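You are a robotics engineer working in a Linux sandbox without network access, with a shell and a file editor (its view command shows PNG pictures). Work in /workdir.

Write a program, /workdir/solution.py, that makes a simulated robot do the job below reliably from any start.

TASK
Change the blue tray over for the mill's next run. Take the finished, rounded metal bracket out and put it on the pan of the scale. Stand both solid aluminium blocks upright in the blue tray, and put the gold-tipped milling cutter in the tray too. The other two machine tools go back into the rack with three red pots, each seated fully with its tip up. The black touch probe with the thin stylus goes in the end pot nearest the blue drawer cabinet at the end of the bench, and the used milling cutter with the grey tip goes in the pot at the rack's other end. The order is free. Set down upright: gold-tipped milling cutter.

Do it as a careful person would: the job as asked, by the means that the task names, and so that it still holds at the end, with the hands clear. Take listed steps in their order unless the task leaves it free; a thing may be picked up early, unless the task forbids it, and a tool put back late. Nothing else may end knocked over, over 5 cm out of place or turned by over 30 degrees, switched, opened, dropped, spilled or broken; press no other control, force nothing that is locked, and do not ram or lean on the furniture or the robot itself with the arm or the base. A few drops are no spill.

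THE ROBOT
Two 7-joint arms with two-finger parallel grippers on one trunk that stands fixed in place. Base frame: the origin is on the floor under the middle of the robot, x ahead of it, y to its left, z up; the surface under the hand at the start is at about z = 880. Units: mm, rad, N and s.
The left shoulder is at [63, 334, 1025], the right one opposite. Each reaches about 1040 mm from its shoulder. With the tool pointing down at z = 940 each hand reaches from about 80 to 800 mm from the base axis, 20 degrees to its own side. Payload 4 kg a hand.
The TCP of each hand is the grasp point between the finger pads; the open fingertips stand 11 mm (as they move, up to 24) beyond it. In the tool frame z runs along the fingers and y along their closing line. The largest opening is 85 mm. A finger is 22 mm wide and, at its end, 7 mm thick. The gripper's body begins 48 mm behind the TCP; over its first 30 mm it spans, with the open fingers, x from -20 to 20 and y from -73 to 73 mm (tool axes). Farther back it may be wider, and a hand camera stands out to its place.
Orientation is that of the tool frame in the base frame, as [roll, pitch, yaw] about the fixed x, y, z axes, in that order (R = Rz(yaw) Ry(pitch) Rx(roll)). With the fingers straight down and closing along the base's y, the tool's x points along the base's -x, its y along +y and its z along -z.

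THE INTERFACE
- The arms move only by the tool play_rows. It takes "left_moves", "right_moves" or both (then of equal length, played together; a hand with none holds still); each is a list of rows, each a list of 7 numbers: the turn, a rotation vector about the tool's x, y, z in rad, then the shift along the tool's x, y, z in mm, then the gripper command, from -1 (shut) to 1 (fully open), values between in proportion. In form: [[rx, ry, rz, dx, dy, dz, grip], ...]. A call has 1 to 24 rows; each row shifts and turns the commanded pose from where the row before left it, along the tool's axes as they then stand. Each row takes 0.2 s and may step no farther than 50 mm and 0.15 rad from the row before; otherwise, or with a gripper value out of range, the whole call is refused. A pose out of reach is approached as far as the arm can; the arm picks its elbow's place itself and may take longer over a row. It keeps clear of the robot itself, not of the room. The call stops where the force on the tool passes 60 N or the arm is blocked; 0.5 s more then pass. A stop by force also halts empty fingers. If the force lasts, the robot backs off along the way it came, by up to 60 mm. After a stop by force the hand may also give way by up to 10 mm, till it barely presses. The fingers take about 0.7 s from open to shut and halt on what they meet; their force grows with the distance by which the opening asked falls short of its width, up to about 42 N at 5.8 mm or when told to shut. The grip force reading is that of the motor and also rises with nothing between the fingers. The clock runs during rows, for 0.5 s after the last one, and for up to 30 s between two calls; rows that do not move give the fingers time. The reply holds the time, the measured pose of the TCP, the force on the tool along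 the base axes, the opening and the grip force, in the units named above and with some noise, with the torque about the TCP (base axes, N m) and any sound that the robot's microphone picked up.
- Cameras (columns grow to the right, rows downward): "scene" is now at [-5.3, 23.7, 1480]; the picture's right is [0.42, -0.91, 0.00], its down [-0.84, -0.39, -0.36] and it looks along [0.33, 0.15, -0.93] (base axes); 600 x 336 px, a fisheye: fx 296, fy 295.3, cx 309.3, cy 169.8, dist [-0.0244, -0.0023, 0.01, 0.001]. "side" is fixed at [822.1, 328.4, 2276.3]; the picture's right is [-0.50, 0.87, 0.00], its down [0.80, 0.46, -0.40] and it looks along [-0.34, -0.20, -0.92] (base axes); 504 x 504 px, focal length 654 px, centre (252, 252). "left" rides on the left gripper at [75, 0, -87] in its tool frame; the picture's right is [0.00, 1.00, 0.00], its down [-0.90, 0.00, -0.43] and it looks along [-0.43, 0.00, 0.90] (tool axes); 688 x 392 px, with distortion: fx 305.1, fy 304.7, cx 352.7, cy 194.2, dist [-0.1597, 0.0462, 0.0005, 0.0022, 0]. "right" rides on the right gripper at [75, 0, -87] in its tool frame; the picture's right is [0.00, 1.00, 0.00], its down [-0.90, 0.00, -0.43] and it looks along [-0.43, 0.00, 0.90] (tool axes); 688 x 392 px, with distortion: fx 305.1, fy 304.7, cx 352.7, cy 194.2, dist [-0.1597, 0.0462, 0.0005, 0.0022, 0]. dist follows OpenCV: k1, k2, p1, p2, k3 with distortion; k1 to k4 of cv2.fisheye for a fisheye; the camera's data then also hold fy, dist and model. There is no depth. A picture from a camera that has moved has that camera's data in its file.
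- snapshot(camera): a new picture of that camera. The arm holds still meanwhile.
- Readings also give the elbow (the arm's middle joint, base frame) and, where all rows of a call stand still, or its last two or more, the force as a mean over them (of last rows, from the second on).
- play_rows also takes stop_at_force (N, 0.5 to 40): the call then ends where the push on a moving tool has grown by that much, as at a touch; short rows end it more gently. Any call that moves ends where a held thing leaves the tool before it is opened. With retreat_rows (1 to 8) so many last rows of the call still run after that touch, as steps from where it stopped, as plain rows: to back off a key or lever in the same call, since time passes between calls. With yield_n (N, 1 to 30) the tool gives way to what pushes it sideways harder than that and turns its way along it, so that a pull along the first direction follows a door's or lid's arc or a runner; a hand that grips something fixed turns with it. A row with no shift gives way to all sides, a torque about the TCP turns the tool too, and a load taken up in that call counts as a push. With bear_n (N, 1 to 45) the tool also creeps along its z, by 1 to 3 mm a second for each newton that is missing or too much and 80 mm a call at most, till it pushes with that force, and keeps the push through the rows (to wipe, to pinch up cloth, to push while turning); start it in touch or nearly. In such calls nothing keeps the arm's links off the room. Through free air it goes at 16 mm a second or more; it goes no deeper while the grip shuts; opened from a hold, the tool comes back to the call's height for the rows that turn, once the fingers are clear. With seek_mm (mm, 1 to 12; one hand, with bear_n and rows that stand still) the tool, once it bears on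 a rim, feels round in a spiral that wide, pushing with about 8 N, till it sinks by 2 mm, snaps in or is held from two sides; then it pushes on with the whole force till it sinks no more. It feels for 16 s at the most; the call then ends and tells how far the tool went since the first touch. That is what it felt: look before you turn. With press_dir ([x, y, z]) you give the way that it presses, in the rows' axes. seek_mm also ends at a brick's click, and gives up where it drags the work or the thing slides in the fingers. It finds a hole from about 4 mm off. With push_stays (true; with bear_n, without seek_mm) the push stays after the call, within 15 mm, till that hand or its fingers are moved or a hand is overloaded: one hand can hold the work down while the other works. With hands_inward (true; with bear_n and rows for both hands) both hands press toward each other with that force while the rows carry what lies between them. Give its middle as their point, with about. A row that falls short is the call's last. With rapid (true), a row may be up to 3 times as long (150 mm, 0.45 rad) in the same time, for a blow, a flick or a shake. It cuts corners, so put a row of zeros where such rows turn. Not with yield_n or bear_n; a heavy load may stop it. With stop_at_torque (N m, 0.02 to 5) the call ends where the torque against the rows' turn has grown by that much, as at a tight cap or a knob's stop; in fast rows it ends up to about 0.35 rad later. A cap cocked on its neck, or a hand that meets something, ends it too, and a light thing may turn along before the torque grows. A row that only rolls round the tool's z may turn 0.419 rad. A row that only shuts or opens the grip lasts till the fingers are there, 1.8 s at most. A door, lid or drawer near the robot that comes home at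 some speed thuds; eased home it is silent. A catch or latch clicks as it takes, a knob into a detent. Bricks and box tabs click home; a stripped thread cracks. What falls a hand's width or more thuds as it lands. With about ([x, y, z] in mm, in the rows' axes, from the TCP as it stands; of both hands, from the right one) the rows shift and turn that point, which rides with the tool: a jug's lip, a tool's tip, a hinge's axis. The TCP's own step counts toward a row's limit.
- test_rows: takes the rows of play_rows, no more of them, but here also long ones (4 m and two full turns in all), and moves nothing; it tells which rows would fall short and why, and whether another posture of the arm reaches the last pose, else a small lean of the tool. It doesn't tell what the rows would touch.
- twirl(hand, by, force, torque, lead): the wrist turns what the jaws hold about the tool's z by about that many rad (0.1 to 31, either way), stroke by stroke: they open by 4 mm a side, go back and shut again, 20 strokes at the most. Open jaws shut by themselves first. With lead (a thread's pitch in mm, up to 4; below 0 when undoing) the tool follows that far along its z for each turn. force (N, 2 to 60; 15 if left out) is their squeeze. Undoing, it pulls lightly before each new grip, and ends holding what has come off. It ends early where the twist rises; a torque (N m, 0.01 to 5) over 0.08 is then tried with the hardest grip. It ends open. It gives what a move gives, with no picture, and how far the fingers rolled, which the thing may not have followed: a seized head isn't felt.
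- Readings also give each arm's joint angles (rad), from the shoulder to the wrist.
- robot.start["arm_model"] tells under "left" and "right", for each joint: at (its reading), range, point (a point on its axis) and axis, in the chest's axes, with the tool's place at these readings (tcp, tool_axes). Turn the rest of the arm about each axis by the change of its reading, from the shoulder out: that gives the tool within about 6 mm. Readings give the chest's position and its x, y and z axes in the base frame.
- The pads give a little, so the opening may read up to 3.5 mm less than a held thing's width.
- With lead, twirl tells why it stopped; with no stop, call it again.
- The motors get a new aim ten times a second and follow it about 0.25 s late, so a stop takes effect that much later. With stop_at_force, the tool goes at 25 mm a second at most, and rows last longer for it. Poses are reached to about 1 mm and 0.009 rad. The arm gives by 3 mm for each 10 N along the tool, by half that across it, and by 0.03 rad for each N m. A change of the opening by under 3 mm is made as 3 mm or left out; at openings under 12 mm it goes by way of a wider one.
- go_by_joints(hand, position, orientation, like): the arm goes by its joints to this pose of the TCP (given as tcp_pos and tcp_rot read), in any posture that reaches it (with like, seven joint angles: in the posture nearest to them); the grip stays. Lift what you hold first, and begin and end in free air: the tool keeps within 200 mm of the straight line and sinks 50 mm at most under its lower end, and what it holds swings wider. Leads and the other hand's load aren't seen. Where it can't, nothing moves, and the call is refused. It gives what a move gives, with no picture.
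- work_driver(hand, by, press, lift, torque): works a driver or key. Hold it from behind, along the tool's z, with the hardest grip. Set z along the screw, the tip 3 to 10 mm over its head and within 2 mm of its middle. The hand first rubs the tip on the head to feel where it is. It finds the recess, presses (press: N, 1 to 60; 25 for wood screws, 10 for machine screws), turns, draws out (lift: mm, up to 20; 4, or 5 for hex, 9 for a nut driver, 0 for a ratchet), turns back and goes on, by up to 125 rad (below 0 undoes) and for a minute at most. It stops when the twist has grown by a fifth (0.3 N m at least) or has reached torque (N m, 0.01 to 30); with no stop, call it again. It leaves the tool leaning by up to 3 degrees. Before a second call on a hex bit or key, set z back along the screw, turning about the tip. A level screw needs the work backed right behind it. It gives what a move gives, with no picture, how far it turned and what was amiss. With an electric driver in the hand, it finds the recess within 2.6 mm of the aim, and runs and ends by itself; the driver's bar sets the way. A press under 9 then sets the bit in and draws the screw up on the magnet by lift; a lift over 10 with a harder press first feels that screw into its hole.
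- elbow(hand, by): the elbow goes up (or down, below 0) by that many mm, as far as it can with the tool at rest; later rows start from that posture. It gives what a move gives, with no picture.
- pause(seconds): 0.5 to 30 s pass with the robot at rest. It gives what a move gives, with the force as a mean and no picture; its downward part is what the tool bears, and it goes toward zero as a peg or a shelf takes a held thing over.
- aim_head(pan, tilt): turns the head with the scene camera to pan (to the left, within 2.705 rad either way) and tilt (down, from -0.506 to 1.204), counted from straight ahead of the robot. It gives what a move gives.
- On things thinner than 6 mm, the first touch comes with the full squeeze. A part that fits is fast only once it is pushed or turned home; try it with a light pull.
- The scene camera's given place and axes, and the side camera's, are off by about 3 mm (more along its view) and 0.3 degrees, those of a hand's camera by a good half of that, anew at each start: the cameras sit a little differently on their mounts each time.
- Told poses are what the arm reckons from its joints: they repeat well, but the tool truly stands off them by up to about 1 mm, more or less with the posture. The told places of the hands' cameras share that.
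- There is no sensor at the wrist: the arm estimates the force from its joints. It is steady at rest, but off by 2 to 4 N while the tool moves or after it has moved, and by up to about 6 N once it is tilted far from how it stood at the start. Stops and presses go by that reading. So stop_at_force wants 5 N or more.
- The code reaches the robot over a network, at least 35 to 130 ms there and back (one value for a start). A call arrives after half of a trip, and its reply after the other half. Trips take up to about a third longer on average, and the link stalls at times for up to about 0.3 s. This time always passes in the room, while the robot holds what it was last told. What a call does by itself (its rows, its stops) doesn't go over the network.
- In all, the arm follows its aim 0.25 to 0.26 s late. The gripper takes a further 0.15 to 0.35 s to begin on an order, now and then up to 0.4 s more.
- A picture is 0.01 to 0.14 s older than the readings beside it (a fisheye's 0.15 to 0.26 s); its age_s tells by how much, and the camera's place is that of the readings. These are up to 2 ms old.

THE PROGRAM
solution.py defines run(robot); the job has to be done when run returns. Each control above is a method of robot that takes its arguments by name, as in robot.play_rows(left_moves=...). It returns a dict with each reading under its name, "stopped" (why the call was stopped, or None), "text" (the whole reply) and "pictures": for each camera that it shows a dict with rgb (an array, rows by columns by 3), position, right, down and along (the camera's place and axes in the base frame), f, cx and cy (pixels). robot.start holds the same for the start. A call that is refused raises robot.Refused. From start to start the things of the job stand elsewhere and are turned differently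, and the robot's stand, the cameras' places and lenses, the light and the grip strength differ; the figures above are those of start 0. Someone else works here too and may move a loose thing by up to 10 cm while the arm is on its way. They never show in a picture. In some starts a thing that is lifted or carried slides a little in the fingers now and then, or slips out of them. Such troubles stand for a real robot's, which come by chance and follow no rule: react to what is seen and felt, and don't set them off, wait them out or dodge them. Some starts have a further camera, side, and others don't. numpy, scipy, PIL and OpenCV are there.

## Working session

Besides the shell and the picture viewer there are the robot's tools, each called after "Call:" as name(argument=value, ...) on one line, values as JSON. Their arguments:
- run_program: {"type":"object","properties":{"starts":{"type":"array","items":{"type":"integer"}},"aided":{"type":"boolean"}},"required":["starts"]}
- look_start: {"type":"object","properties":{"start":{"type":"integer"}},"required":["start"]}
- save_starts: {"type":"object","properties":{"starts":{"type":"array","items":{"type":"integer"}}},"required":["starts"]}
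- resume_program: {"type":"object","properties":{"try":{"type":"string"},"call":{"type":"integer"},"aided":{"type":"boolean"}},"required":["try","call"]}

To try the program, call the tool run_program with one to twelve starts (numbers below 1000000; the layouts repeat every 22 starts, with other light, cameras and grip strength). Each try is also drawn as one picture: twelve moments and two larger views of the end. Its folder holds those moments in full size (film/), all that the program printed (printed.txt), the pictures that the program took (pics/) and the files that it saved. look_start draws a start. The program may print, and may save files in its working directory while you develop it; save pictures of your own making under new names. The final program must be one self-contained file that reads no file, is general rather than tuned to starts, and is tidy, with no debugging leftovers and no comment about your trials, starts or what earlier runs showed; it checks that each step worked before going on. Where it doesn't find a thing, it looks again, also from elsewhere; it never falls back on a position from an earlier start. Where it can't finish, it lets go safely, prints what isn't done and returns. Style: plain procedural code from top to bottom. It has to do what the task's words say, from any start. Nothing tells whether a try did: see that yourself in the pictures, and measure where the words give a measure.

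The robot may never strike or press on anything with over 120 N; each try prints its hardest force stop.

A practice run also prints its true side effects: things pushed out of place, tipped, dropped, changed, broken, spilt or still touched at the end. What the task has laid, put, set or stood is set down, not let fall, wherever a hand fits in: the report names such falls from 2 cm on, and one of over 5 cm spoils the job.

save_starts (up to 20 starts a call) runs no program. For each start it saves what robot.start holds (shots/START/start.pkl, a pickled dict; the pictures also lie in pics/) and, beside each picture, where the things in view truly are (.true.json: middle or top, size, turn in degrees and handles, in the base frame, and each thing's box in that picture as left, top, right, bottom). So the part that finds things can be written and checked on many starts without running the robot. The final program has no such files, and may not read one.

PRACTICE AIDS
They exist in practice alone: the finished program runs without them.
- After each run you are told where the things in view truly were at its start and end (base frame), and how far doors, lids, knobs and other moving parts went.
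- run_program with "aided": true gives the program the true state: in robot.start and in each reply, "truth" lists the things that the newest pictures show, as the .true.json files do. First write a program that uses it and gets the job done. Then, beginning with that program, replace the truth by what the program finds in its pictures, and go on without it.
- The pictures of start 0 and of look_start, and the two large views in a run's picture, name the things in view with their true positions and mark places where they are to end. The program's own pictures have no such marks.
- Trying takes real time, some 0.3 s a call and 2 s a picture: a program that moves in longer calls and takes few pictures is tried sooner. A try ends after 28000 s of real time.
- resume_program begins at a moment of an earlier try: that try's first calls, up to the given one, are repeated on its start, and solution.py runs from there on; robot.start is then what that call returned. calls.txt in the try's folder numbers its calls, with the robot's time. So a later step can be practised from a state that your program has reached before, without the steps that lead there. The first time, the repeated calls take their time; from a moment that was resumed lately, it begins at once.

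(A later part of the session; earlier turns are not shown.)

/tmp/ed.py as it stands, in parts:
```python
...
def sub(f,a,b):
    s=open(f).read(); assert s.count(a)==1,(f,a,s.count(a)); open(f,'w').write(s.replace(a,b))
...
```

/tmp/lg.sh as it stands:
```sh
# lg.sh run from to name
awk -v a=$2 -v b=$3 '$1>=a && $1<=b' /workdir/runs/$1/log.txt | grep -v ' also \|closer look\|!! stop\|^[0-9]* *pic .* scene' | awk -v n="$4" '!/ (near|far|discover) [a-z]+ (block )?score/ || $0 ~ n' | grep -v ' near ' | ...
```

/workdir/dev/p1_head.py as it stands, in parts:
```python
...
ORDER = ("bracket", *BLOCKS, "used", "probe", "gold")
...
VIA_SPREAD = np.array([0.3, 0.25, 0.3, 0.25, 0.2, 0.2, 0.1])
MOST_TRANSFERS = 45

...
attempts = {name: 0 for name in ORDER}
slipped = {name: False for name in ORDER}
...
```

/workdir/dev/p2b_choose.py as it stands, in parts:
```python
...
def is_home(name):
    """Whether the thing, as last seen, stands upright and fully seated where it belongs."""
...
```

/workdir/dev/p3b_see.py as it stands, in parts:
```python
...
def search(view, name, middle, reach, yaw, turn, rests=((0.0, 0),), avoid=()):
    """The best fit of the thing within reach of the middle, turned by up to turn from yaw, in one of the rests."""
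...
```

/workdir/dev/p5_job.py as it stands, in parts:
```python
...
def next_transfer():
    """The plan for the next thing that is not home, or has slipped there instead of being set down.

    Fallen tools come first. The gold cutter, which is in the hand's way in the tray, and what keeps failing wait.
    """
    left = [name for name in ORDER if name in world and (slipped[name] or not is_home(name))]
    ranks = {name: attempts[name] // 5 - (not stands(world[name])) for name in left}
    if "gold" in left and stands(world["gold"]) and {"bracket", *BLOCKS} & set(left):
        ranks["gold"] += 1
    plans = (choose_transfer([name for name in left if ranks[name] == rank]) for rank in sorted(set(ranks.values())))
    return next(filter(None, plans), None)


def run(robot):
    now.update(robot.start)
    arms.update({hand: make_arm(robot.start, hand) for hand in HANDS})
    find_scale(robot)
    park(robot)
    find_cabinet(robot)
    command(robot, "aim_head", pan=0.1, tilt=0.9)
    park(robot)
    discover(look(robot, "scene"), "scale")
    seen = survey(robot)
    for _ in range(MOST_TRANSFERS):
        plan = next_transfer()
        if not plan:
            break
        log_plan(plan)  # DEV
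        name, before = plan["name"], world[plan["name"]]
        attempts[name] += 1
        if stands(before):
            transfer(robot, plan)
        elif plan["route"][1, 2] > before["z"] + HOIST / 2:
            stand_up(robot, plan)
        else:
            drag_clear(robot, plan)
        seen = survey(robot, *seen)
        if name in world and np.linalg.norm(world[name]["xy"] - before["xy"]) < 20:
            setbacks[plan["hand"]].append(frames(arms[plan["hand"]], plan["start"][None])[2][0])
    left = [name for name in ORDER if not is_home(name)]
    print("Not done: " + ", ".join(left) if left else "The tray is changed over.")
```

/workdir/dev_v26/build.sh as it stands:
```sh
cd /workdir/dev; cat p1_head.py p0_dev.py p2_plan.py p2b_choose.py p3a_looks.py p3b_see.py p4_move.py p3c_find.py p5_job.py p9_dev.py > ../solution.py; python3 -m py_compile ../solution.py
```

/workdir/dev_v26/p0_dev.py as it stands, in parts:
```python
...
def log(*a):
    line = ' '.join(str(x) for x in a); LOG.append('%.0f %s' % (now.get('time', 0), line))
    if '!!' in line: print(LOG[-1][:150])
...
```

```bash
cd /workdir; sh /tmp/lg.sh 029_start641 0 900 'second block' | head -120
```

```text
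1 first scale score 0.50 share 0.86 [477.76 530.08 880. 0. 0. 0. ]
30 pic 1 left find_cabinet 
35 pic 2 right find_cabinet 
35 cabinet [(0, 0), (465, array([412.71, -1389.03]))]
52 discover second block score 0.68 share 0.99 [446.06 238.1 880. -1.51 0. 0. ]
91 pic 5 left look_closely tray
103 == bracket left lean 0.0 [473.9 267.5 1064. 480. 530.2 985. -1.6] merit 27
117 pic 6 left look_closely bracket
127 down [471.5 -3.6 960.1] F [0.5, -3.2, -1.3] w 85.2 0.0 
127 pic 7 left look_closely bracket
130 shut [470.8 -3.9 960.5] F [-1.6, -1.9, 1.1] w 16.1 34.9 
134 move [471.5 -4.7 1139.6] F [-1.8, -1.0, -12.0] w 16.1 34.9 
134 move [471. -3.9 1140.6] F [0.6, -4.0, -11.6] w 16.1 34.6 
139 move [480.1 524.3 1139.8] F [1.3, -2.5, -10.9] w 16.1 34.8 
142 move [478.1 522.7 1081.6] F [0.4, -0.6, -9.7] w 16.1 34.8 
143 move [479.7 522. 1081.2] F [1.0, -0.8, -10.0] w 16.1 34.7 
146 move [479.1 522.6 1061.4] F [2.2, -2.1, -8.8] w 16.1 34.8 STOP11 the force on the tool 
147 open [479.1 522.7 1061.4] F [1.3, -1.3, -1.5] w 37.5 0.1 
151 pic 8 left look_closely bracket
166 == first block left lean 0.68 [362.3 78.7 972. 475.5 -92. 884. -3.1] merit 5
188 pic 10 left look_closely first block
197 down [289.4 270.4 966.1] F [2.0, -2.8, 3.3] w 85.2 0.1 
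197 pic 11 left look_closely first block
200 shut [288.5 268.7 966.6] F [-0.3, -7.1, 4.5] w 70.1 34.7 
203 move [289.3 271.3 1057.9] F [1.7, -0.1, -21.2] w 70.1 34.0 
204 move [288.5 267.8 1059.2] F [0.8, -3.3, -21.0] w 70.1 33.9 
210 move [475.6 -89.3 1057.1] F [1.1, -2.3, -24.8] w 70.1 34.8 
215 move [475.4 -90.7 990.1] F [-0.7, -1.4, -24.3] w 70.1 34.6 
216 move [475.2 -89.7 990.5] F [1.2, -1.8, -24.3] w 70.1 34.7 
217 move [476. -89.9 985.2] F [2.1, -1.3, -16.9] w 70.1 34.3 STOP5 the force on the tool 
219 move [474.1 -90.9 981.9] F [-0.5, -2.5, -19.4] w 70.1 34.7 STOP4 the force on the tool 
220 move [475.1 -90. 979.7] F [-0.5, -2.1, -20.2] w 70.1 34.2 STOP4 the force on the tool 
223 open [474.6 -89. 974.8] F [-0.6, -2.8, -2.0] w 85.2 0.0 
226 pic 13 left look_closely first block
243 == second block left lean 0.0 [457.5 168.1 1007. 469. 98.1 884. 0. ] merit 7
257 pic 15 left look_closely second block
257 far second block score 0.49 share 1.00 [445.64 215.56 880. -1.51 0. 0. ]
266 down [444.4 234.2 958.6] F [1.4, -1.6, 1.8] w 85.2 0.0 
266 pic 16 left look_closely second block
268 shut [446. 234.3 959.2] F [3.2, -0.6, 0.4] w 70.1 34.5 
272 move [444.9 234.1 1085.4] F [-0.5, -0.6, -24.6] w 70.1 34.7 
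273 move [445.9 234.6 1086.1] F [0.2, -0.4, -24.3] w 70.1 34.1 
275 move [462.2 150.3 1088.8] F [-0.6, -2.4, 0.6] w 9.6 1.9 STOP10 the held thing left th
275 !! lost second block [461.65 149.52 1009.59 -0.55 -0.01 0.01]
278 open [462.1 150.4 1086.8] F [-0.1, -0.9, 0.6] w 85.2 0.1 
281 pic 17 left look_closely second block
281 far second block score 0.23 share 1.00 [475.86 99.19 884. 0.04 0. 0. ]
293 far second block score 0.48 share 0.86 [486.25 279.92 880. 0.06 0. 0. ]
303 pic 19 left look_closely probe
329 pic 20 left look_closely second block
329 far second block score 0.51 share 0.99 [505.96 255.5 880. 0.05 0. 0. ]
348 pic 21 left find_dropped probe
348 !! fallen probe score 0.38 share 1.00 [780.82 212.35 923.59 1.66 1.81 -0. ]
348 !! fallen probe score 0.19 share 1.00 [772.71 213.58 910.23 1.64 1.53 0. ]
348 !! fallen probe score 0.20 share 1.00 [771.77 269.29 885.64 0. -0.35 -0.17]
392 pic 22 left find_dropped probe
392 !! fallen probe score 0.07 share 0.43 [392.74 281.85 912.46 -0.12 1.59 -0. ]
392 !! fallen probe score 0.05 share 0.48 [402.02 314.34 924.48 -0.36 1.39 0. ]
392 !! fallen probe score 0.15 share 0.97 [462.66 281.28 925.68 0. -0.09 0.35]
436 pic 23 left find_dropped probe
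436 !! fallen probe score 0.16 share 0.43 [523.58 382.96 927.36 -1.53 1.52 0. ]
436 !! fallen probe score 0.08 share 0.40 [548.93 364.5 900.27 -1.65 1.08 0. ]
436 !! fallen probe score 0.24 share 0.65 [512.76 452.81 1035.21 0. 0.09 0.35]
476 pic 24 left find_dropped probe
476 !! fallen probe score 0.21 share 0.60 [505.83 114.32 935.79 1.62 1.8 0. ]
476 !! fallen probe score 0.12 share 0.51 [474.1 237.58 905.2 1.62 1.39 0. ]
476 !! fallen probe score 0.19 share 0.96 [604.58 265.4 874.62 0. -0.1 0.22]
514 pic 25 left find_dropped probe
514 !! fallen probe score 0.21 share 0.57 [483.87 113.4 933.13 1.63 1.76 0. ]
514 !! fallen probe score 0.09 share 0.41 [546.94 356.47 900.23 -1.55 1.08 -0. ]
514 !! fallen probe score 0.17 share 0.95 [603.54 264.02 877.86 0. -0.1 0.21]
551 pic 26 left find_dropped probe
551 !! fallen probe score 0.07 share 1.00 [734.88 362.29 911.48 -1.4 1.57 -0. ]
551 !! fallen probe score 0.13 share 0.94 [691.34 297.35 902.83 -3.08 1.33 -0. ]
551 !! fallen probe score 0.22 share 0.97 [583.23 255.74 919.16 0. 0.3 -0.31]
592 pic 27 left find_dropped probe
592 !! fallen probe score 0.13 share 0.56 [539.09 380.15 917.58 -1.39 1.69 -0. ]
592 !! fallen probe score 0.12 share 0.75 [574.84 381.62 1006.63 1.8 1.22 0. ]
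592 !! fallen probe score 0.22 share 0.67 [532.17 471.39 1037.81 0. 0.08 0.42]
639 pic 28 left find_dropped probe
639 !! fallen probe score 0.15 share 0.42 [484.2 376.84 907.71 -1.53 1.46 -0. ]
639 !! fallen probe score 0.10 share 0.77 [398.78 388.95 1002.38 1.25 0.86 0. ]
639 !! fallen probe score 0.18 share 1.00 [542.96 391.92 994.04 0. -0.38 0.03]
687 pic 29 left find_dropped probe
687 !! fallen probe score 0.20 share 0.59 [506.11 112.08 922.41 1.59 1.79 0. ]
687 !! fallen probe score 0.11 share 0.47 [492.76 125.33 943.61 1.54 1.53 -0. ]
687 !! fallen probe score 0.13 share 0.87 [461.54 297.18 896.42 0. 0. -0. ]
728 pic 30 left find_dropped probe
728 !! fallen probe score 0.06 share 0.64 [524.16 110.92 914.96 1.59 1.55 0. ]
728 !! fallen probe score 0.06 share 0.97 [538.42 125.09 891.54 0. -0.46 -0.01]
728 !! fallen probe score 0.10 share 1.00 [398.71 131.17 923.48 0. 0.14 0.03]
775 pic 31 left find_dropped probe
775 !! fallen probe score 0.10 share 0.67 [573.62 144.45 938.42 1.68 1.76 -0. ]
775 !! fallen probe score 0.09 share 0.65 [569.4 148.23 901.03 1.62 1.15 -0. ]
775 !! fallen probe score 0.07 share 1.00 [546.7 136.06 890.84 0. 0.1 0.06]
811 == probe left neck [0, 1, 0] [0. 0. 110. 0.] merit 35
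821 pic 32 left look_closely probe
834 down [771. 299.9 911.2] F [-4.0, -2.8, 9.4] w 53.9 2.3 
836 shut [770.6 299.7 911.4] F [-3.8, -4.2, 9.0] w 41.2 34.8 
840 hoist [771.1 300.7 1014.4] F [-0.6, -3.3, -9.4] w 40.9 33.2 
840 pic 33 left look_at_swing probe
840 !! swing probe score 0.44 share 0.53 [802.71 279.83 932.8 -1.47 -0.19 0.3 ]
845 move [771.9 300.6 1041.7] F [-0.2, -1.2, -9.5] w 40.9 33.2 
848 move [779. 290.7 1049.1] F [-1.3, -1.9, -8.4] w 40.9 33.3 
848 pic 34 left look_at_load probe
848 load probe score 0.58 share 0.74 [772.37 285.06 959.03 0.52 0. 0. ]
848 tip probe nothing
852 move [780.3 291.3 989.6] F [0.7, -2.6, -9.4] w 40.9 32.9 
853 move [780.8 290.9 989.8] F [-0.3, -1.7, -10.7] w 40.9 33.0 
856 move [780.6 291.4 971.6] F [0.5, -1.7, -6.0] w 40.9 33.4 STOP11 the force on the tool 
857 open [780.5 291.4 971.6] F [-1.6, -1.0, 0.7] w 63.9 0.0 
862 pic 35 left look_closely probe
872 far second block score 0.50 share 1.00 [485.96 254.1 880. 0.07 0. 0. ]
881 pic 37 left look_closely second block
881 far second block score 0.42 share 1.00 [507.78 263.67 880. 0.05 0. 0. ]
891 !! missing ['second block']
895 pic 38 right find_missing 
895 discover second block score 0.43 share 0.28 [244.2 -7.47 893. 0.6 0. 0. ]
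```

View /workdir/runs/029_start641/film.png

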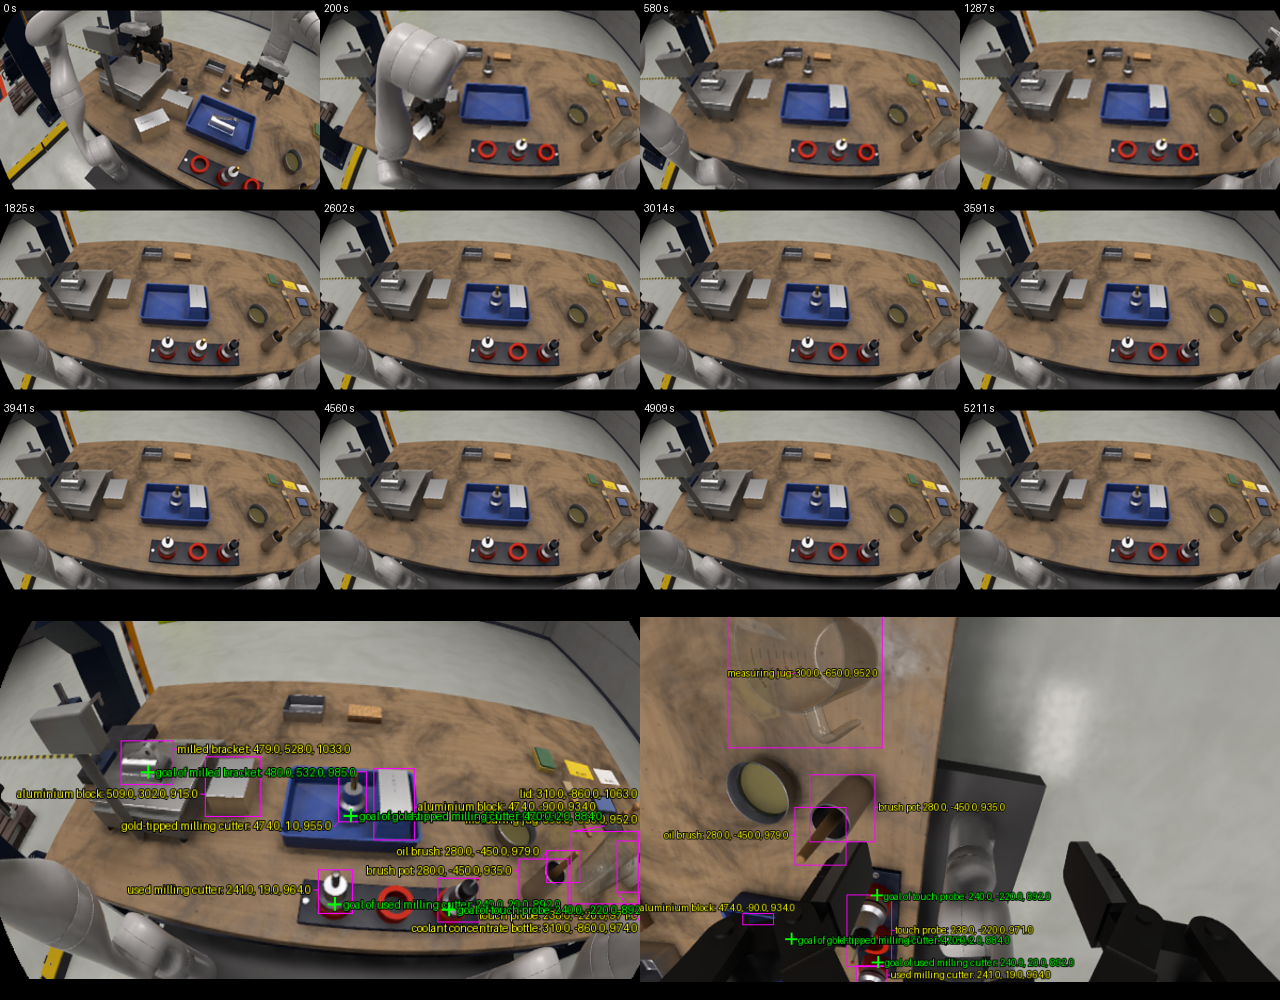

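```bash
cd /workdir; cat > /tmp/slips.py <<'E'
import glob,re,numpy as np
n=0; rows=[]
for r in sorted(glob.glob('/workdir/runs/0[12]*_start*')):
    try: L=open(r+'/log.txt').read().split('\n')
    except: continue
    if any(' dropped ' in l for l in L): continue
    n+=1; shut=None
    for i,l in enumerate(L):
        m=re.match(r'(\d+)\s+shut \[(.*?)\]',l)
        if m: shut=(int(m[1]),np.array(m[2].split(),float))
        m=re.match(r'(\d+)\s+!! lost (\w+)',l)
        if m and shut:
            p=None
            for k in range(i-1,i-4,-1):
                q=re.match(r'(\d+)\s+move \[(.*?)\]',L[k])
                if q: p=np.array(q[2].split(),float); break
            if p is not None: rows.append((r[-12:],m[2],int(m[1])-shut[0],np.linalg.norm((p-shut[1])[:2]).round(),(p-shut[1])[2].round())); shut=None
print(n,'runs')
for k in ('bracket','first','second','used','probe','gold'):
    print(k,[(a[:3]+a[9:],t,int(d),int(z)) for a,b,t,d,z in rows if b==k])
E
python3 /tmp/slips.py
cat > /tmp/setd.py <<'E'
import glob,re,numpy as np
out={}
for r in sorted(glob.glob('/workdir/runs/02[6-9]_start*')):
    L=open(r+'/log.txt').read().split('\n'); name=None
    for i,l in enumerate(L):
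        m=re.match(r'\d+ == (\w+)',l)
        if m: name=m[1]; plan=l
        if re.match(r'\d+\s+open',l) and ' move ' in L[i-1] and 'w' in L[i-1]:
            F=re.search(r'F \[(.*?)\]',L[i-1]); Fo=re.search(r'F \[(.*?)\]',l)
            fz=float(F[1].split(',')[2])-float(Fo[1].split(',')[2])
            nstop=sum('force on the tool' in x for x in L[i-4:i] if ' move ' in x)
            if nstop>=3: print(r[-12:],l.split()[0],plan[:90],round(fz,1))
E
python3 /tmp/setd.py
```

```text
100 runs
bracket [('014201', 2, 1, 68), ('014209', 2, 0, 69), ('016234', 2, 1, 59), ('021508', 2, 0, 97), ('026618', 2, 1, 65), ('026622', 3, 0, 111), ('027627', 3, 0, 88), ('029635', 3, 1, 128)]
first [('019305', 2, 3, 78), ('021511', 3, 1, 83), ('026623', 3, 1, 88), ('027621', 2, 1, 68), ('029635', 2, 1, 81)]
second [('019302', 2, 3, 61), ('019302', 2, 3, 86), ('029635', 2, 1, 86), ('029639', 3, 1, 111), ('029641', 7, 86, 130)]
used [('019301', 2, 1, 70), ('019301', 10, 417, 112), ('019301', 2, 5, 82), ('019302', 2, 3, 65), ('019302', 8, 506, 92), ('019306', 2, 0, 62), ('019306', 18, 424, 131), ('026619', 4, 90, 125), ('026619', 10, 430, 77), ('026623', 3, 1, 80), ('028635', 6, 90, 87), ('029642', 2, 1, 88)]
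probe [('014209', 14, 618, 74), ('016234', 4, 0, 180), ('016234', 3, 1, 134), ('019306', 3, 0, 122), ('021510', 7, 523, 82), ('021511', 2, 1, 67), ('026616', 2, 1, 65), ('026617', 7, 361, 126), ('026619', 14, 571, 58), ('026621', 4, 226, 68), ('029635', 6, 241, 75), ('029641', 9, 444, 72), ('029645', 6, 251, 86)]
gold [('014209', 2, 0, 76), ('016234', 2, 1, 60), ('019310', 1, 2, 48), ('021510', 2, 1, 56), ('026621', 7, 278, 68)]
027_start615 594 545 == second block right lean 0.26 [ 525.2  -30.1  972.   594.  -152.8  884.     3.2] mer -15.7
028_start635 258 211 == second block left lean 0.68 [359.3 198.8 972.  465.1  47.8 884.   -3.1] merit 8 -19.0
029_start641 223 166 == first block left lean 0.68 [362.3  78.7 972.  475.5 -92.  884.   -3.1] merit 5 -18.2
029_start642 1048 982 == first block left lean 0.0 [420.3 186.  958.  422.1 154.7 880.    0.8] merit -4 -20.1
029_start642 1114 1063 == first block right lean 0.68 [ 541.3  -42.6 1012.   660.8 -242.2  884.     0. ] mer -14.4
```

```bash
cd /workdir; for a in "027_start615 565 596" "028_start635 230 259" "029_start642 1015 1049" "029_start642 1085 1115"; do set -- $a; echo "-- $a"; sh /tmp/lg.sh $1 $2 $3 block | grep 'shut\|move\|open'; done; grep -h "stop move" runs/029_start641/log.txt | head -5; grep -A3 -B1 '^21[5-9] ' runs/029_start641/log.txt | cut -c1-330 | head -20
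```

```text
-- 027_start615 565 596
575 shut [401.8 28.5 960.1] F [-1.5, -4.8, 1.9] w 69.9 37.9 
578 move [401.3 31.1 1051.7] F [-1.2, 0.2, -24.9] w 69.9 37.1 
579 move [401.3 28.1 1052.9] F [-0.3, 0.6, -24.8] w 69.9 37.5 
583 move [598.1 -151.4 1052.8] F [-0.2, 2.1, -24.4] w 69.9 37.8 
585 move [596.6 -151.7 1017. ] F [-0.1, 0.5, -25.0] w 69.9 37.6 STOP8 the force on the tool 
587 move [597.1 -152. 984.7] F [-0.1, -0.1, -24.5] w 69.9 37.1 
590 move [598.3 -151. 967.6] F [1.2, 1.4, -16.4] w 69.9 37.2 STOP10 the force on the tool 
591 move [597.9 -151.1 967.6] F [0.6, 1.0, -14.9] w 69.9 37.9 STOP3 the force on the tool 
594 open [596.8 -151.3 961.5] F [-0.2, 1.4, 0.8] w 85.1 0.1 
-- 028_start635 230 259
239 shut [221.8 322.5 965.8] F [-2.8, 0.2, 1.9] w 70.0 43.0 
242 move [222.4 323.5 1058.6] F [-0.6, 0.3, -25.1] w 70.0 43.3 
243 move [221.8 322.5 1057.8] F [-0.6, 0.0, -24.3] w 70.0 42.5 
248 move [465.9 48.1 1057.7] F [-0.9, 0.6, -24.9] w 70.0 42.5 
251 move [465.9 47.6 1017.6] F [-1.4, 0.5, -22.9] w 70.0 42.5 STOP10 the force on the tool 
253 move [466.5 47.2 995.1] F [1.5, 0.0, -12.8] w 70.0 42.7 
254 move [466. 47.4 992.1] F [-2.1, 1.2, -19.9] w 70.0 42.4 STOP4 the force on the tool 
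256 move [465.4 47.7 990.6] F [-1.9, 0.5, -18.3] w 70.0 43.2 STOP3 the force on the tool 
258 open [465.3 47.8 990.9] F [-0.7, 1.4, 0.7] w 85.2 0.1 
-- 029_start642 1015 1049
1030 shut [419.7 216.3 958. ] F [-1.9, -3.0, 1.0] w 69.9 26.6 
1033 move [419.8 216.8 1035.6] F [-1.4, -1.2, -25.4] w 69.9 26.4 
1034 move [419.7 216.3 1036.4] F [-0.6, -1.4, -24.7] w 69.9 27.0 
1037 move [422.8 155.1 1036.3] F [-0.3, -0.3, -25.6] w 69.9 26.2 
1039 move [423. 155.1 1007.4] F [-1.4, -1.0, -24.7] w 69.9 27.0 STOP6 the force on the tool 
1041 move [423. 155.9 986.2] F [0.6, -0.6, -24.1] w 69.9 26.5 
1044 move [423.6 156.2 963.4] F [-0.4, -1.6, -20.3] w 69.9 26.1 STOP13 the force on the tool 
1046 move [423.7 155.9 963.5] F [-1.7, -2.7, -21.1] w 69.9 27.3 STOP3 the force on the tool 
1048 open [422.7 156. 961.1] F [-0.7, -1.3, -1.0] w 85.1 0.0 
-- 029_start642 1085 1115
1091 shut [424.8 158.5 966.4] F [2.7, -0.5, -1.2] w 69.9 27.4 
1094 move [422. 159.1 1088.8] F [0.0, -0.4, -26.6] w 69.9 26.8 
1094 move [424.6 157.9 1097.1] F [-1.7, -1.3, -26.1] w 69.9 26.8 
1099 move [662.8 -241.8 1094.3] F [0.0, -1.4, -24.7] w 69.9 26.4 
1104 move [663.9 -242.2 991.6] F [1.1, -1.8, -25.9] w 69.9 26.3 
1106 move [664.8 -241.7 997. ] F [2.2, -0.5, -26.7] w 69.9 26.5 
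1108 move [665.9 -242.1 990.6] F [5.5, -0.7, -15.6] w 69.9 26.9 STOP6 the force on the tool 
1110 move [665.8 -240.5 978.1] F [3.1, 1.0, -15.3] w 69.9 27.0 STOP7 the force on the tool 
1111 move [665.1 -240.9 977.9] F [1.4, -0.2, -15.3] w 69.9 27.0 STOP4 the force on the tool 
1114 open [662.9 -241.1 970.7] F [1.3, -2.8, -0.9] w 85.1 0.0 
275    !! stop move stopped in row 10 (left hand): the held thing left the tool; the commanded pose is now the measured one
1459    !! stop move stopped in row 18 (left hand): the held thing left the tool; the commanded pose is now the measured one
210      near tray score 0.56 share 0.37 [469.98   4.43 880.    -1.53   0.     0.  ]
215      move [475.4 -90.7 990.1] F [-0.7, -1.4, -24.3] w 70.1 34.6  
216      move [475.2 -89.7 990.5] F [1.2, -1.8, -24.3] w 70.1 34.7  
217      move [476.  -89.9 985.2] F [2.1, -1.3, -16.9] w 70.1 34.3 stopped in row 5 (left hand): the force on the tool changed by as much as was asked; the commanded pose now lies on the row's line, as far along as the tool got 
219      move [474.1 -90.9 981.9] F [-0.5, -2.5, -19.4] w 70.1 34.7 stopped in row 4 (left hand): the force on the tool changed by as much as was asked; the commanded pose now lies on the row's line, as far along as the tool got 
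220      move [475.1 -90.  979.7] F [-0.5, -2.1, -20.2] w 70.1 34.2 stopped in row 4 (left hand): the force on the tool changed by as much as was asked; the commanded pose now lies on the row's line, as far along as the tool got 
223      open [474.6 -89.  974.8] F [-0.6, -2.8, -2.0] w 85.2 0.0  
226   pic 13 left look_closely first block
```

```bash
cd /workdir; awk '$2+0>=238 && $2+0<=262' runs/028_start635/calls.txt | cut -c1-200 | head -30; head -5 runs/028_start635/calls.txt | cut -c1-200
```

```text
92 239.4 s play_rows
93 242.0 s play_rows
94 242.8 s play_rows
95 247.6 s play_rows
96 247.7 s snapshot
97 251.1 s play_rows
98 252.9 s play_rows
99 254.4 s play_rows
100 255.7 s play_rows
101 257.9 s play_rows
102 261.1 s play_rows
103 261.2 s snapshot
1 1.3 s aim_head
2 1.4 s snapshot
3 8.4 s go_by_joints
4 11.0 s go_by_joints
5 13.5 s go_by_joints
```

```bash
cd /workdir; cat > solution.py <<'E'
import numpy as np, cv2
def show(r, tag):
    print(tag, r['left_tcp_pos'], r['left_tcp_rot'], r['left_force'], r['left_torque'], r['left_gripper_width'])
    for t in r.get('truth', []):
        if 'block' in t['name'] or t['name']=='parts tray': print('   ', {k: v for k, v in t.items() if k != 'box'})
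def run(robot):
    show(robot.snapshot(camera='scene'), 'held')
    show(robot.snapshot(camera='left'), 'held')
    for k in range(3):
        r = robot.play_rows(left_moves=[[0,0,0,0,0,0,1]]*3)
        show(robot.snapshot(camera='left'), 'open')
        break
E
```

```text
(no output)
```

Call:
resume_program(try="028_start635", call=100, aided=true)

```text
start 635: the program crashed; ended at 256 s after 1 calls; force stops 0; side effects: blank is still touched; picture: runs/030_start635/film.png
truly, at the start (base frame, mm): milled bracket middle [470.0, -49.0, 932.0], turned 90.0 degrees; parts scale pan top [480.0, 481.0, 985.0], turned 90.0 degrees; aluminium block middle [222.0, 322.0, 930.0], turned 85.0 degrees; parts tray top [470.0, -49.0, 884.0], turned 92.0 degrees; aluminium block middle [373.0, 195.0, 930.0], turned 35.0 degrees; used milling cutter middle [737.0, -49.0, 951.0], turned -13.0 degrees; right tool rack pot top [240.0, -30.0, 892.0], turned 90.0 degrees; touch probe middle [650.0, 139.0, 958.0], turned 35.0 degrees; left tool rack pot top [240.0, -270.0, 892.0], turned 90.0 degrees; gold-tipped milling cutter middle [240.0, -150.0, 964.0], turned 90.0 degrees; oil brush middle [280.0, -500.0, 979.0], turned 90.0 degrees; brush pot middle [280.0, -500.0, 935.0], turned 90.0 degrees; oil dish middle [450.0, -480.0, 898.0], turned 90.0 degrees; parts tray middle [470.0, -49.0, 910.0], turned 92.0 degrees; measuring jug middle [300.0, -700.0, 952.0], turned 110.0 degrees; parts scale middle [500.0, 481.0, 1090.0], turned 90.0 degrees
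truly, at the end (base frame, mm): milled bracket middle [476.0, 473.0, 1033.0], turned 91.0 degrees; parts scale pan top [480.0, 481.0, 985.0], turned 90.0 degrees; aluminium block middle [464.0, 48.0, 937.0], turned 2.0 degrees; parts tray top [470.0, -49.0, 884.0], turned 92.0 degrees; aluminium block middle [476.0, -146.0, 934.0], turned 2.0 degrees; used milling cutter middle [737.0, -49.0, 951.0], turned -13.0 degrees; right tool rack pot top [240.0, -30.0, 892.0], turned 90.0 degrees; touch probe middle [650.0, 139.0, 958.0], turned 35.0 degrees; left tool rack pot top [240.0, -270.0, 892.0], turned 90.0 degrees; gold-tipped milling cutter middle [240.0, -150.0, 964.0], turned 90.0 degrees; parts tray middle [470.0, -49.0, 910.0], turned 92.0 degrees; oil brush middle [280.0, -500.0, 979.0], turned 90.0 degrees; measuring jug middle [300.0, -700.0, 952.0], turned 110.0 degrees; brush pot middle [280.0, -500.0, 935.0], turned 90.0 degrees; lid middle [310.0, -910.0, 1063.0], turned 90.0 degrees; swarf tin middle [875.0, 125.0, 902.0], turned 90.0 degrees
truly, parts that move: parts scale tare button slides from 0 (shut) to 2 (open) mm: -0 at the start, -0 to -0 on the way, -0 at the end
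Traceback (most recent call last):
  File "solution.py", line 7, in run
    show(robot.snapshot(camera='scene'), 'held')
    ~~~~^^^^^^^^^^^^^^^^^^^^^^^^^^^^^^^^^^^^^^^^
  File "solution.py", line 3, in show
    print(tag, r['left_tcp_pos'], r['left_tcp_rot'], r['left_force'], r['left_torque'], r['left_gripper_width'])
               ~^^^^^^^^^^^^^^^^
KeyError: 'left_tcp_pos'
```

```bash
cd /workdir; python3 - <<'E'
exec(open('/tmp/ed.py').read())
sub('p1_head.py','MOST_TRANSFERS = 45','MOST_ATTEMPTS = 18')
sub('p5_job.py','''    left = [name for name in ORDER if name in world and (slipped[name] or not is_home(name))]
    ranks''','''    left = [name for name in ORDER if name in world and attempts[name] < MOST_ATTEMPTS
            and (slipped[name] or not is_home(name))]
    ranks''')
sub('p5_job.py','''    for _ in range(MOST_TRANSFERS):
        plan = next_transfer()
        if not plan:
            break
''','''    for plan in iter(next_transfer, None):
''')
E
grep -n "attempts" dev/p*.py; cd dev; cat p1_head.py p0_dev.py p2_plan.py p2b_choose.py p3a_looks.py p3b_see.py p4_move.py p3c_find.py p5_job.py p8_drop.py p9_dev.py > ../solution.py; python3 -m py_compile ../solution.py
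```

```text
dev/p1_head.py:160:attempts = {name: 0 for name in ORDER}
dev/p5_job.py:229:    left = [name for name in ORDER if name in world and attempts[name] < MOST_ATTEMPTS
dev/p5_job.py:231:    ranks = {name: attempts[name] // 5 - (not stands(world[name])) for name in left}
dev/p5_job.py:251:        attempts[name] += 1
```

Call:
run_program(starts=[646,647,648,649,650,651], aided=true)

```text
start 646: the program ran to its end; ended at 2545 s after 757 calls; force stops 0; side effects: swarf tin was pushed out of place; sanding block was pushed out of place; picture: runs/031_start646/film.png
truly, at the start (base frame, mm): milled bracket middle [470.0, -141.0, 932.0], turned 90.0 degrees; parts scale pan top [480.0, 389.0, 985.0], turned 90.0 degrees; aluminium block middle [245.0, 97.0, 930.0], turned -131.0 degrees; parts tray top [470.0, -141.0, 884.0], turned 92.0 degrees; aluminium block middle [365.0, 145.0, 930.0], turned 90.0 degrees; used milling cutter middle [718.0, -130.0, 951.0], turned -179.0 degrees; right tool rack pot top [240.0, -80.0, 892.0], turned 90.0 degrees; touch probe middle [534.0, 86.0, 958.0], turned 178.0 degrees; left tool rack pot top [240.0, -320.0, 892.0], turned 90.0 degrees; gold-tipped milling cutter middle [240.0, -200.0, 964.0], turned 90.0 degrees; parts tray middle [470.0, -141.0, 910.0], turned 92.0 degrees; parts scale middle [500.0, 389.0, 1090.0], turned 90.0 degrees
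truly, at the end (base frame, mm): milled bracket middle [477.0, 384.0, 1033.0], turned 90.0 degrees; parts scale pan top [480.0, 389.0, 985.0], turned 90.0 degrees; aluminium block middle [462.0, -37.0, 934.0], turned -179.0 degrees; aluminium block middle [475.0, -239.0, 934.0], turned 2.0 degrees; used milling cutter middle [239.0, -81.0, 964.0], turned 101.0 degrees; right tool rack pot top [240.0, -80.0, 892.0], turned 90.0 degrees; touch probe middle [787.0, -110.0, 905.0], turned 69.0 degrees; left tool rack pot top [240.0, -320.0, 892.0], turned 90.0 degrees; gold-tipped milling cutter middle [431.0, -141.0, 955.0], turned 70.0 degrees; oil brush middle [280.0, -550.0, 979.0], turned 90.0 degrees; brush pot middle [280.0, -550.0, 935.0], turned 90.0 degrees; measuring jug middle [300.0, -750.0, 952.0], turned 110.0 degrees; lid middle [310.0, -960.0, 1063.0], turned 90.0 degrees
truly, parts that move: height gauge slider slides from 0 (shut) to 160 (open) mm: 2.3 at the start, 2.3 to 2.3 on the way, 2.3 at the end; parts scale tare button slides from 0 (shut) to 2 (open) mm: -0 at the start, -0 to -0 on the way, -0 at the end
200    !! stop move stopped in row 8 (right hand): the held thing left the tool; the commanded pose is now the measured one
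200    !! lost second block [240.27  97.85 968.5    0.85  -0.     0.  ]
1704    !! missing ['probe']
1718    !! missing ['probe']
1741    !! missing ['probe']
1758    !! missing ['probe']
1777    !! missing ['probe']
1795    !! missing ['probe']
Not done: probe
sim 2545 s, real 3520 s, 121 pictures brl ser ser fir sel usr usr usl prr prr prl gor fir gor gor fir gor

start 647: the program ran to its end; ended at 1011 s after 372 calls; force stops 0; side effects: none; picture: runs/031_start647/film.png
truly, at the start (base frame, mm): milled bracket middle [513.0, -200.0, 932.0], turned 90.0 degrees; parts scale pan top [523.0, 330.0, 985.0], turned 90.0 degrees; aluminium block middle [244.0, 156.0, 930.0], turned 43.0 degrees; parts tray top [513.0, -200.0, 884.0], turned 92.0 degrees; aluminium block middle [440.0, 94.0, 930.0], turned 168.0 degrees; used milling cutter middle [670.0, -74.0, 951.0], turned 3.0 degrees; right tool rack pot top [240.0, -80.0, 892.0], turned 90.0 degrees; touch probe middle [599.0, 100.0, 958.0], turned -119.0 degrees; left tool rack pot top [240.0, -320.0, 892.0], turned 90.0 degrees; gold-tipped milling cutter middle [240.0, -200.0, 964.0], turned 90.0 degrees; parts tray middle [513.0, -200.0, 910.0], turned 92.0 degrees; parts scale middle [543.0, 330.0, 1090.0], turned 90.0 degrees; oil brush middle [280.0, -550.0, 979.0], turned 90.0 degrees; oil dish middle [450.0, -530.0, 898.0], turned 90.0 degrees; brush pot middle [280.0, -550.0, 935.0], turned 90.0 degrees
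truly, at the end (base frame, mm): milled bracket middle [521.0, 332.0, 1033.0], turned -92.0 degrees; parts scale pan top [523.0, 330.0, 985.0], turned 90.0 degrees; aluminium block middle [514.0, -298.0, 934.0], turned 4.0 degrees; parts tray top [509.0, -199.0, 884.0], turned 93.0 degrees; aluminium block middle [501.0, -102.0, 934.0], turned -177.0 degrees; used milling cutter middle [239.0, -79.0, 964.0], turned 21.0 degrees; right tool rack pot top [240.0, -80.0, 892.0], turned 90.0 degrees; touch probe middle [240.0, -321.0, 971.0], turned -60.0 degrees; left tool rack pot top [240.0, -320.0, 892.0], turned 90.0 degrees; gold-tipped milling cutter middle [472.0, -204.0, 955.0], turned 55.0 degrees; oil brush middle [280.0, -550.0, 979.0], turned 90.0 degrees; brush pot middle [280.0, -550.0, 935.0], turned 90.0 degrees; measuring jug middle [300.0, -750.0, 952.0], turned 110.0 degrees; lid middle [310.0, -960.0, 1063.0], turned 90.0 degrees
truly, parts that move: height gauge slider slides from 0 (shut) to 160 (open) mm: 2.3 at the start, 2.3 to 2.3 on the way, 2.3 at the end; parts scale tare button slides from 0 (shut) to 2 (open) mm: -0 at the start, -0 to -0 on the way, -0 at the end
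The tray is changed over.
sim 1011 s, real 1447 s, 70 pictures brl fir usl usr usr prr prr sel ser gor gor gor

start 648: the program ran to its end; ended at 1979 s after 656 calls; force stops 0; side effects: none; picture: runs/031_start648/film.png
truly, at the start (base frame, mm): milled bracket middle [544.0, -150.0, 932.0], turned 90.0 degrees; parts scale pan top [554.0, 380.0, 985.0], turned 90.0 degrees; aluminium block middle [329.0, 115.0, 930.0], turned 90.0 degrees; parts tray top [545.0, -150.0, 884.0], turned 92.0 degrees; aluminium block middle [563.0, 116.0, 930.0], turned -83.0 degrees; used milling cutter middle [855.0, -1.0, 951.0], turned -45.0 degrees; right tool rack pot top [390.0, -30.0, 892.0], turned 90.0 degrees; touch probe middle [691.0, 139.0, 958.0], turned -21.0 degrees; left tool rack pot top [390.0, -270.0, 892.0], turned 90.0 degrees; gold-tipped milling cutter middle [390.0, -150.0, 964.0], turned 90.0 degrees; oil brush middle [430.0, -500.0, 979.0], turned 90.0 degrees; brush pot middle [430.0, -500.0, 935.0], turned 90.0 degrees; measuring jug middle [450.0, -700.0, 952.0], turned 110.0 degrees; lid middle [460.0, -910.0, 1063.0], turned 90.0 degrees; parts scale middle [574.0, 380.0, 1090.0], turned 90.0 degrees; oil dish middle [600.0, -480.0, 898.0], turned 90.0 degrees
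truly, at the end (base frame, mm): milled bracket middle [558.0, 385.0, 1033.0], turned -91.0 degrees; parts scale pan top [554.0, 380.0, 985.0], turned 90.0 degrees; aluminium block middle [535.0, -249.0, 934.0], turned 2.0 degrees; parts tray top [545.0, -150.0, 884.0], turned 92.0 degrees; aluminium block middle [542.0, -54.0, 934.0], turned 2.0 degrees; used milling cutter middle [389.0, -32.0, 964.0], turned -116.0 degrees; right tool rack pot top [390.0, -30.0, 892.0], turned 90.0 degrees; touch probe middle [391.0, -272.0, 971.0], turned -32.0 degrees; left tool rack pot top [390.0, -270.0, 892.0], turned 90.0 degrees; gold-tipped milling cutter middle [501.0, -156.0, 955.0], turned 66.0 degrees; oil brush middle [430.0, -500.0, 979.0], turned 90.0 degrees
truly, parts that move: height gauge slider slides from 0 (shut) to 160 (open) mm: 2.3 at the start, 2.3 to 2.3 on the way, 2.3 at the end; parts scale tare button slides from 0 (shut) to 2 (open) mm: -0 at the start, -0 to -0 on the way, -0 at the end
614    !! lost probe [748.06 223.34 943.19  -2.95   0.04  -0.55]
1171    !! stop move stopped in row 9 (left hand): the held thing left the tool; the commanded pose is now the measured one
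1171    !! lost probe [791.57 127.25 992.51  -0.51  -0.     0.  ]
The tray is changed over.
sim 1979 s, real 2856 s, 104 pictures brl fil ser usr usl prl prl prl prl prl prl prl prr prl gor gol prr

start 649: the program ran to its end; ended at 1076 s after 416 calls; force stops 0; side effects: none; picture: runs/031_start649/film.png
truly, at the start (base frame, mm): milled bracket middle [470.0, -118.0, 932.0], turned 90.0 degrees; parts scale pan top [480.0, 412.0, 985.0], turned 90.0 degrees; aluminium block middle [234.0, 305.0, 930.0], turned 99.0 degrees; parts tray top [470.0, -118.0, 884.0], turned 92.0 degrees; aluminium block middle [449.0, 167.0, 930.0], turned 81.0 degrees; used milling cutter middle [740.0, -66.0, 951.0], turned 77.0 degrees; right tool rack pot top [240.0, -30.0, 892.0], turned 90.0 degrees; touch probe middle [682.0, 155.0, 958.0], turned 69.0 degrees; left tool rack pot top [240.0, -270.0, 892.0], turned 90.0 degrees; gold-tipped milling cutter middle [240.0, -150.0, 964.0], turned 90.0 degrees; parts tray middle [470.0, -118.0, 910.0], turned 92.0 degrees; parts scale middle [500.0, 412.0, 1090.0], turned 90.0 degrees; oil brush middle [280.0, -500.0, 979.0], turned 90.0 degrees; brush pot middle [280.0, -500.0, 935.0], turned 90.0 degrees
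truly, at the end (base frame, mm): milled bracket middle [474.0, 407.0, 1033.0], turned 90.0 degrees; parts scale pan top [480.0, 412.0, 985.0], turned 90.0 degrees; aluminium block middle [465.0, -21.0, 934.0], turned 2.0 degrees; parts tray top [470.0, -118.0, 884.0], turned 92.0 degrees; aluminium block middle [475.0, -213.0, 934.0], turned 2.0 degrees; used milling cutter middle [242.0, -30.0, 964.0], turned 129.0 degrees; right tool rack pot top [240.0, -30.0, 892.0], turned 90.0 degrees; touch probe middle [240.0, -269.0, 971.0], turned 13.0 degrees; left tool rack pot top [240.0, -270.0, 892.0], turned 90.0 degrees; gold-tipped milling cutter middle [467.0, -120.0, 955.0], turned 94.0 degrees; oil brush middle [280.0, -500.0, 979.0], turned 90.0 degrees; measuring jug middle [300.0, -700.0, 952.0], turned 110.0 degrees; brush pot middle [280.0, -500.0, 935.0], turned 90.0 degrees; lid middle [310.0, -910.0, 1063.0], turned 90.0 degrees
truly, parts that move: height gauge slider slides from 0 (shut) to 160 (open) mm: 2.3 at the start, 2.3 to 2.3 on the way, 2.3 at the end; parts scale tare button slides from 0 (shut) to 2 (open) mm: -0 at the start, -0 to -0 on the way, -0 at the end
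The tray is changed over.
sim 1076 s, real 1489 s, 74 pictures brl fir fir sel usr usl usl usl prr prl prr gol gor

start 650: the program ran to its end; ended at 943 s after 374 calls; force stops 0; side effects: none; picture: runs/031_start650/film.png
truly, at the start (base frame, mm): milled bracket middle [507.0, -100.0, 932.0], turned 90.0 degrees; parts scale pan top [517.0, 430.0, 985.0], turned 90.0 degrees; aluminium block middle [329.0, -21.0, 930.0], turned -88.0 degrees; parts tray top [507.0, -100.0, 884.0], turned 92.0 degrees; aluminium block middle [317.0, 166.0, 930.0], turned 133.0 degrees; used milling cutter middle [727.0, -6.0, 951.0], turned -27.0 degrees; right tool rack pot top [240.0, 20.0, 892.0], turned 90.0 degrees; touch probe middle [660.0, 124.0, 958.0], turned 46.0 degrees; left tool rack pot top [240.0, -220.0, 892.0], turned 90.0 degrees; gold-tipped milling cutter middle [240.0, -100.0, 964.0], turned 90.0 degrees; parts scale middle [537.0, 430.0, 1090.0], turned 90.0 degrees; parts tray middle [507.0, -100.0, 910.0], turned 92.0 degrees; oil brush middle [280.0, -450.0, 979.0], turned 90.0 degrees; brush pot middle [280.0, -450.0, 935.0], turned 90.0 degrees; oil dish middle [450.0, -430.0, 898.0], turned 90.0 degrees; parts scale tare button middle [681.0, 490.0, 944.0], slid to -0.0 (shut 0.0, open 2.0)
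truly, at the end (base frame, mm): milled bracket middle [517.0, 432.0, 1033.0], turned 118.0 degrees; parts scale pan top [517.0, 430.0, 985.0], turned 90.0 degrees; aluminium block middle [501.0, -9.0, 934.0], turned 2.0 degrees; parts tray top [507.0, -100.0, 884.0], turned 92.0 degrees; aluminium block middle [514.0, -199.0, 934.0], turned 1.0 degrees; used milling cutter middle [240.0, 22.0, 964.0], turned -59.0 degrees; right tool rack pot top [240.0, 20.0, 892.0], turned 90.0 degrees; touch probe middle [239.0, -222.0, 971.0], turned 39.0 degrees; left tool rack pot top [240.0, -220.0, 892.0], turned 90.0 degrees; gold-tipped milling cutter middle [552.0, -130.0, 955.0], turned -14.0 degrees; measuring jug middle [300.0, -650.0, 952.0], turned 110.0 degrees; oil brush middle [280.0, -450.0, 979.0], turned 90.0 degrees; lid middle [310.0, -860.0, 1063.0], turned 90.0 degrees; brush pot middle [280.0, -450.0, 935.0], turned 90.0 degrees; coolant concentrate bottle middle [310.0, -860.0, 974.0], turned 90.0 degrees
truly, parts that move: parts scale tare button slides from 0 (shut) to 2 (open) mm: -0 at the start, -0 to -0 on the way, -0 at the end; height gauge slider slides from 0 (shut) to 160 (open) mm: 2.3 at the start, 2.3 to 2.3 on the way, 2.3 at the end
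387    !! stop move stopped in row 6 (right hand): the held thing left the tool; the commanded pose is now the measured one
387    !! lost used [663.19  26.56 944.4   -0.01  -0.     0.  ]
The tray is changed over.
sim 943 s, real 1241 s, 66 pictures brl fir sel usl usr usr prl prl prl gor gor gol

start 651: the program ran to its end; ended at 1504 s after 517 calls; force stops 0; side effects: none; picture: runs/031_start651/film.png
truly, at the start (base frame, mm): milled bracket middle [574.0, -250.0, 932.0], turned 90.0 degrees; parts scale pan top [584.0, 280.0, 985.0], turned 90.0 degrees; aluminium block middle [336.0, 109.0, 930.0], turned -56.0 degrees; parts tray top [574.0, -250.0, 884.0], turned 92.0 degrees; aluminium block middle [544.0, -7.0, 930.0], turned -145.0 degrees; used milling cutter middle [764.0, -119.0, 951.0], turned -105.0 degrees; right tool rack pot top [290.0, -130.0, 892.0], turned 90.0 degrees; touch probe middle [744.0, 53.0, 958.0], turned 124.0 degrees; left tool rack pot top [290.0, -370.0, 892.0], turned 90.0 degrees; gold-tipped milling cutter middle [290.0, -250.0, 964.0], turned 90.0 degrees; parts scale middle [604.0, 280.0, 1090.0], turned 90.0 degrees; parts tray middle [574.0, -250.0, 910.0], turned 92.0 degrees
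truly, at the end (base frame, mm): milled bracket middle [606.0, 222.0, 1033.0], turned -119.0 degrees; parts scale pan top [584.0, 280.0, 985.0], turned 90.0 degrees; aluminium block middle [580.0, -348.0, 934.0], turned -178.0 degrees; parts tray top [574.0, -250.0, 884.0], turned 92.0 degrees; aluminium block middle [571.0, -151.0, 934.0], turned -178.0 degrees; used milling cutter middle [289.0, -132.0, 964.0], turned -87.0 degrees; right tool rack pot top [290.0, -130.0, 892.0], turned 90.0 degrees; touch probe middle [289.0, -371.0, 971.0], turned 130.0 degrees; left tool rack pot top [290.0, -370.0, 892.0], turned 90.0 degrees; gold-tipped milling cutter middle [537.0, -252.0, 955.0], turned 143.0 degrees; oil brush middle [330.0, -600.0, 979.0], turned 90.0 degrees; brush pot middle [330.0, -600.0, 935.0], turned 90.0 degrees; measuring jug middle [350.0, -800.0, 952.0], turned 110.0 degrees
truly, parts that move: height gauge slider slides from 0 (shut) to 160 (open) mm: 2.3 at the start, 2.3 to 2.3 on the way, 2.3 at the end; parts scale tare button slides from 0 (shut) to 2 (open) mm: -0 at the start, -0 to -0 on the way, -0 at the end
193    !! stop move stopped in row 8 (right hand): the held thing left the tool; the commanded pose is now the measured one
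193    !! lost first block [335.46 109.8  961.7   -0.98   0.     0.  ]
898    !! stop move stopped in row 6 (right hand): the held thing left the tool; the commanded pose is now the measured one
898    !! lost used [398.94  11.48 939.    -1.04   0.01   0.  ]
The tray is changed over.
sim 1504 s, real 2207 s, 91 pictures brr fir fir ser usr usl usr usl prr prr prr gor gor gor
```

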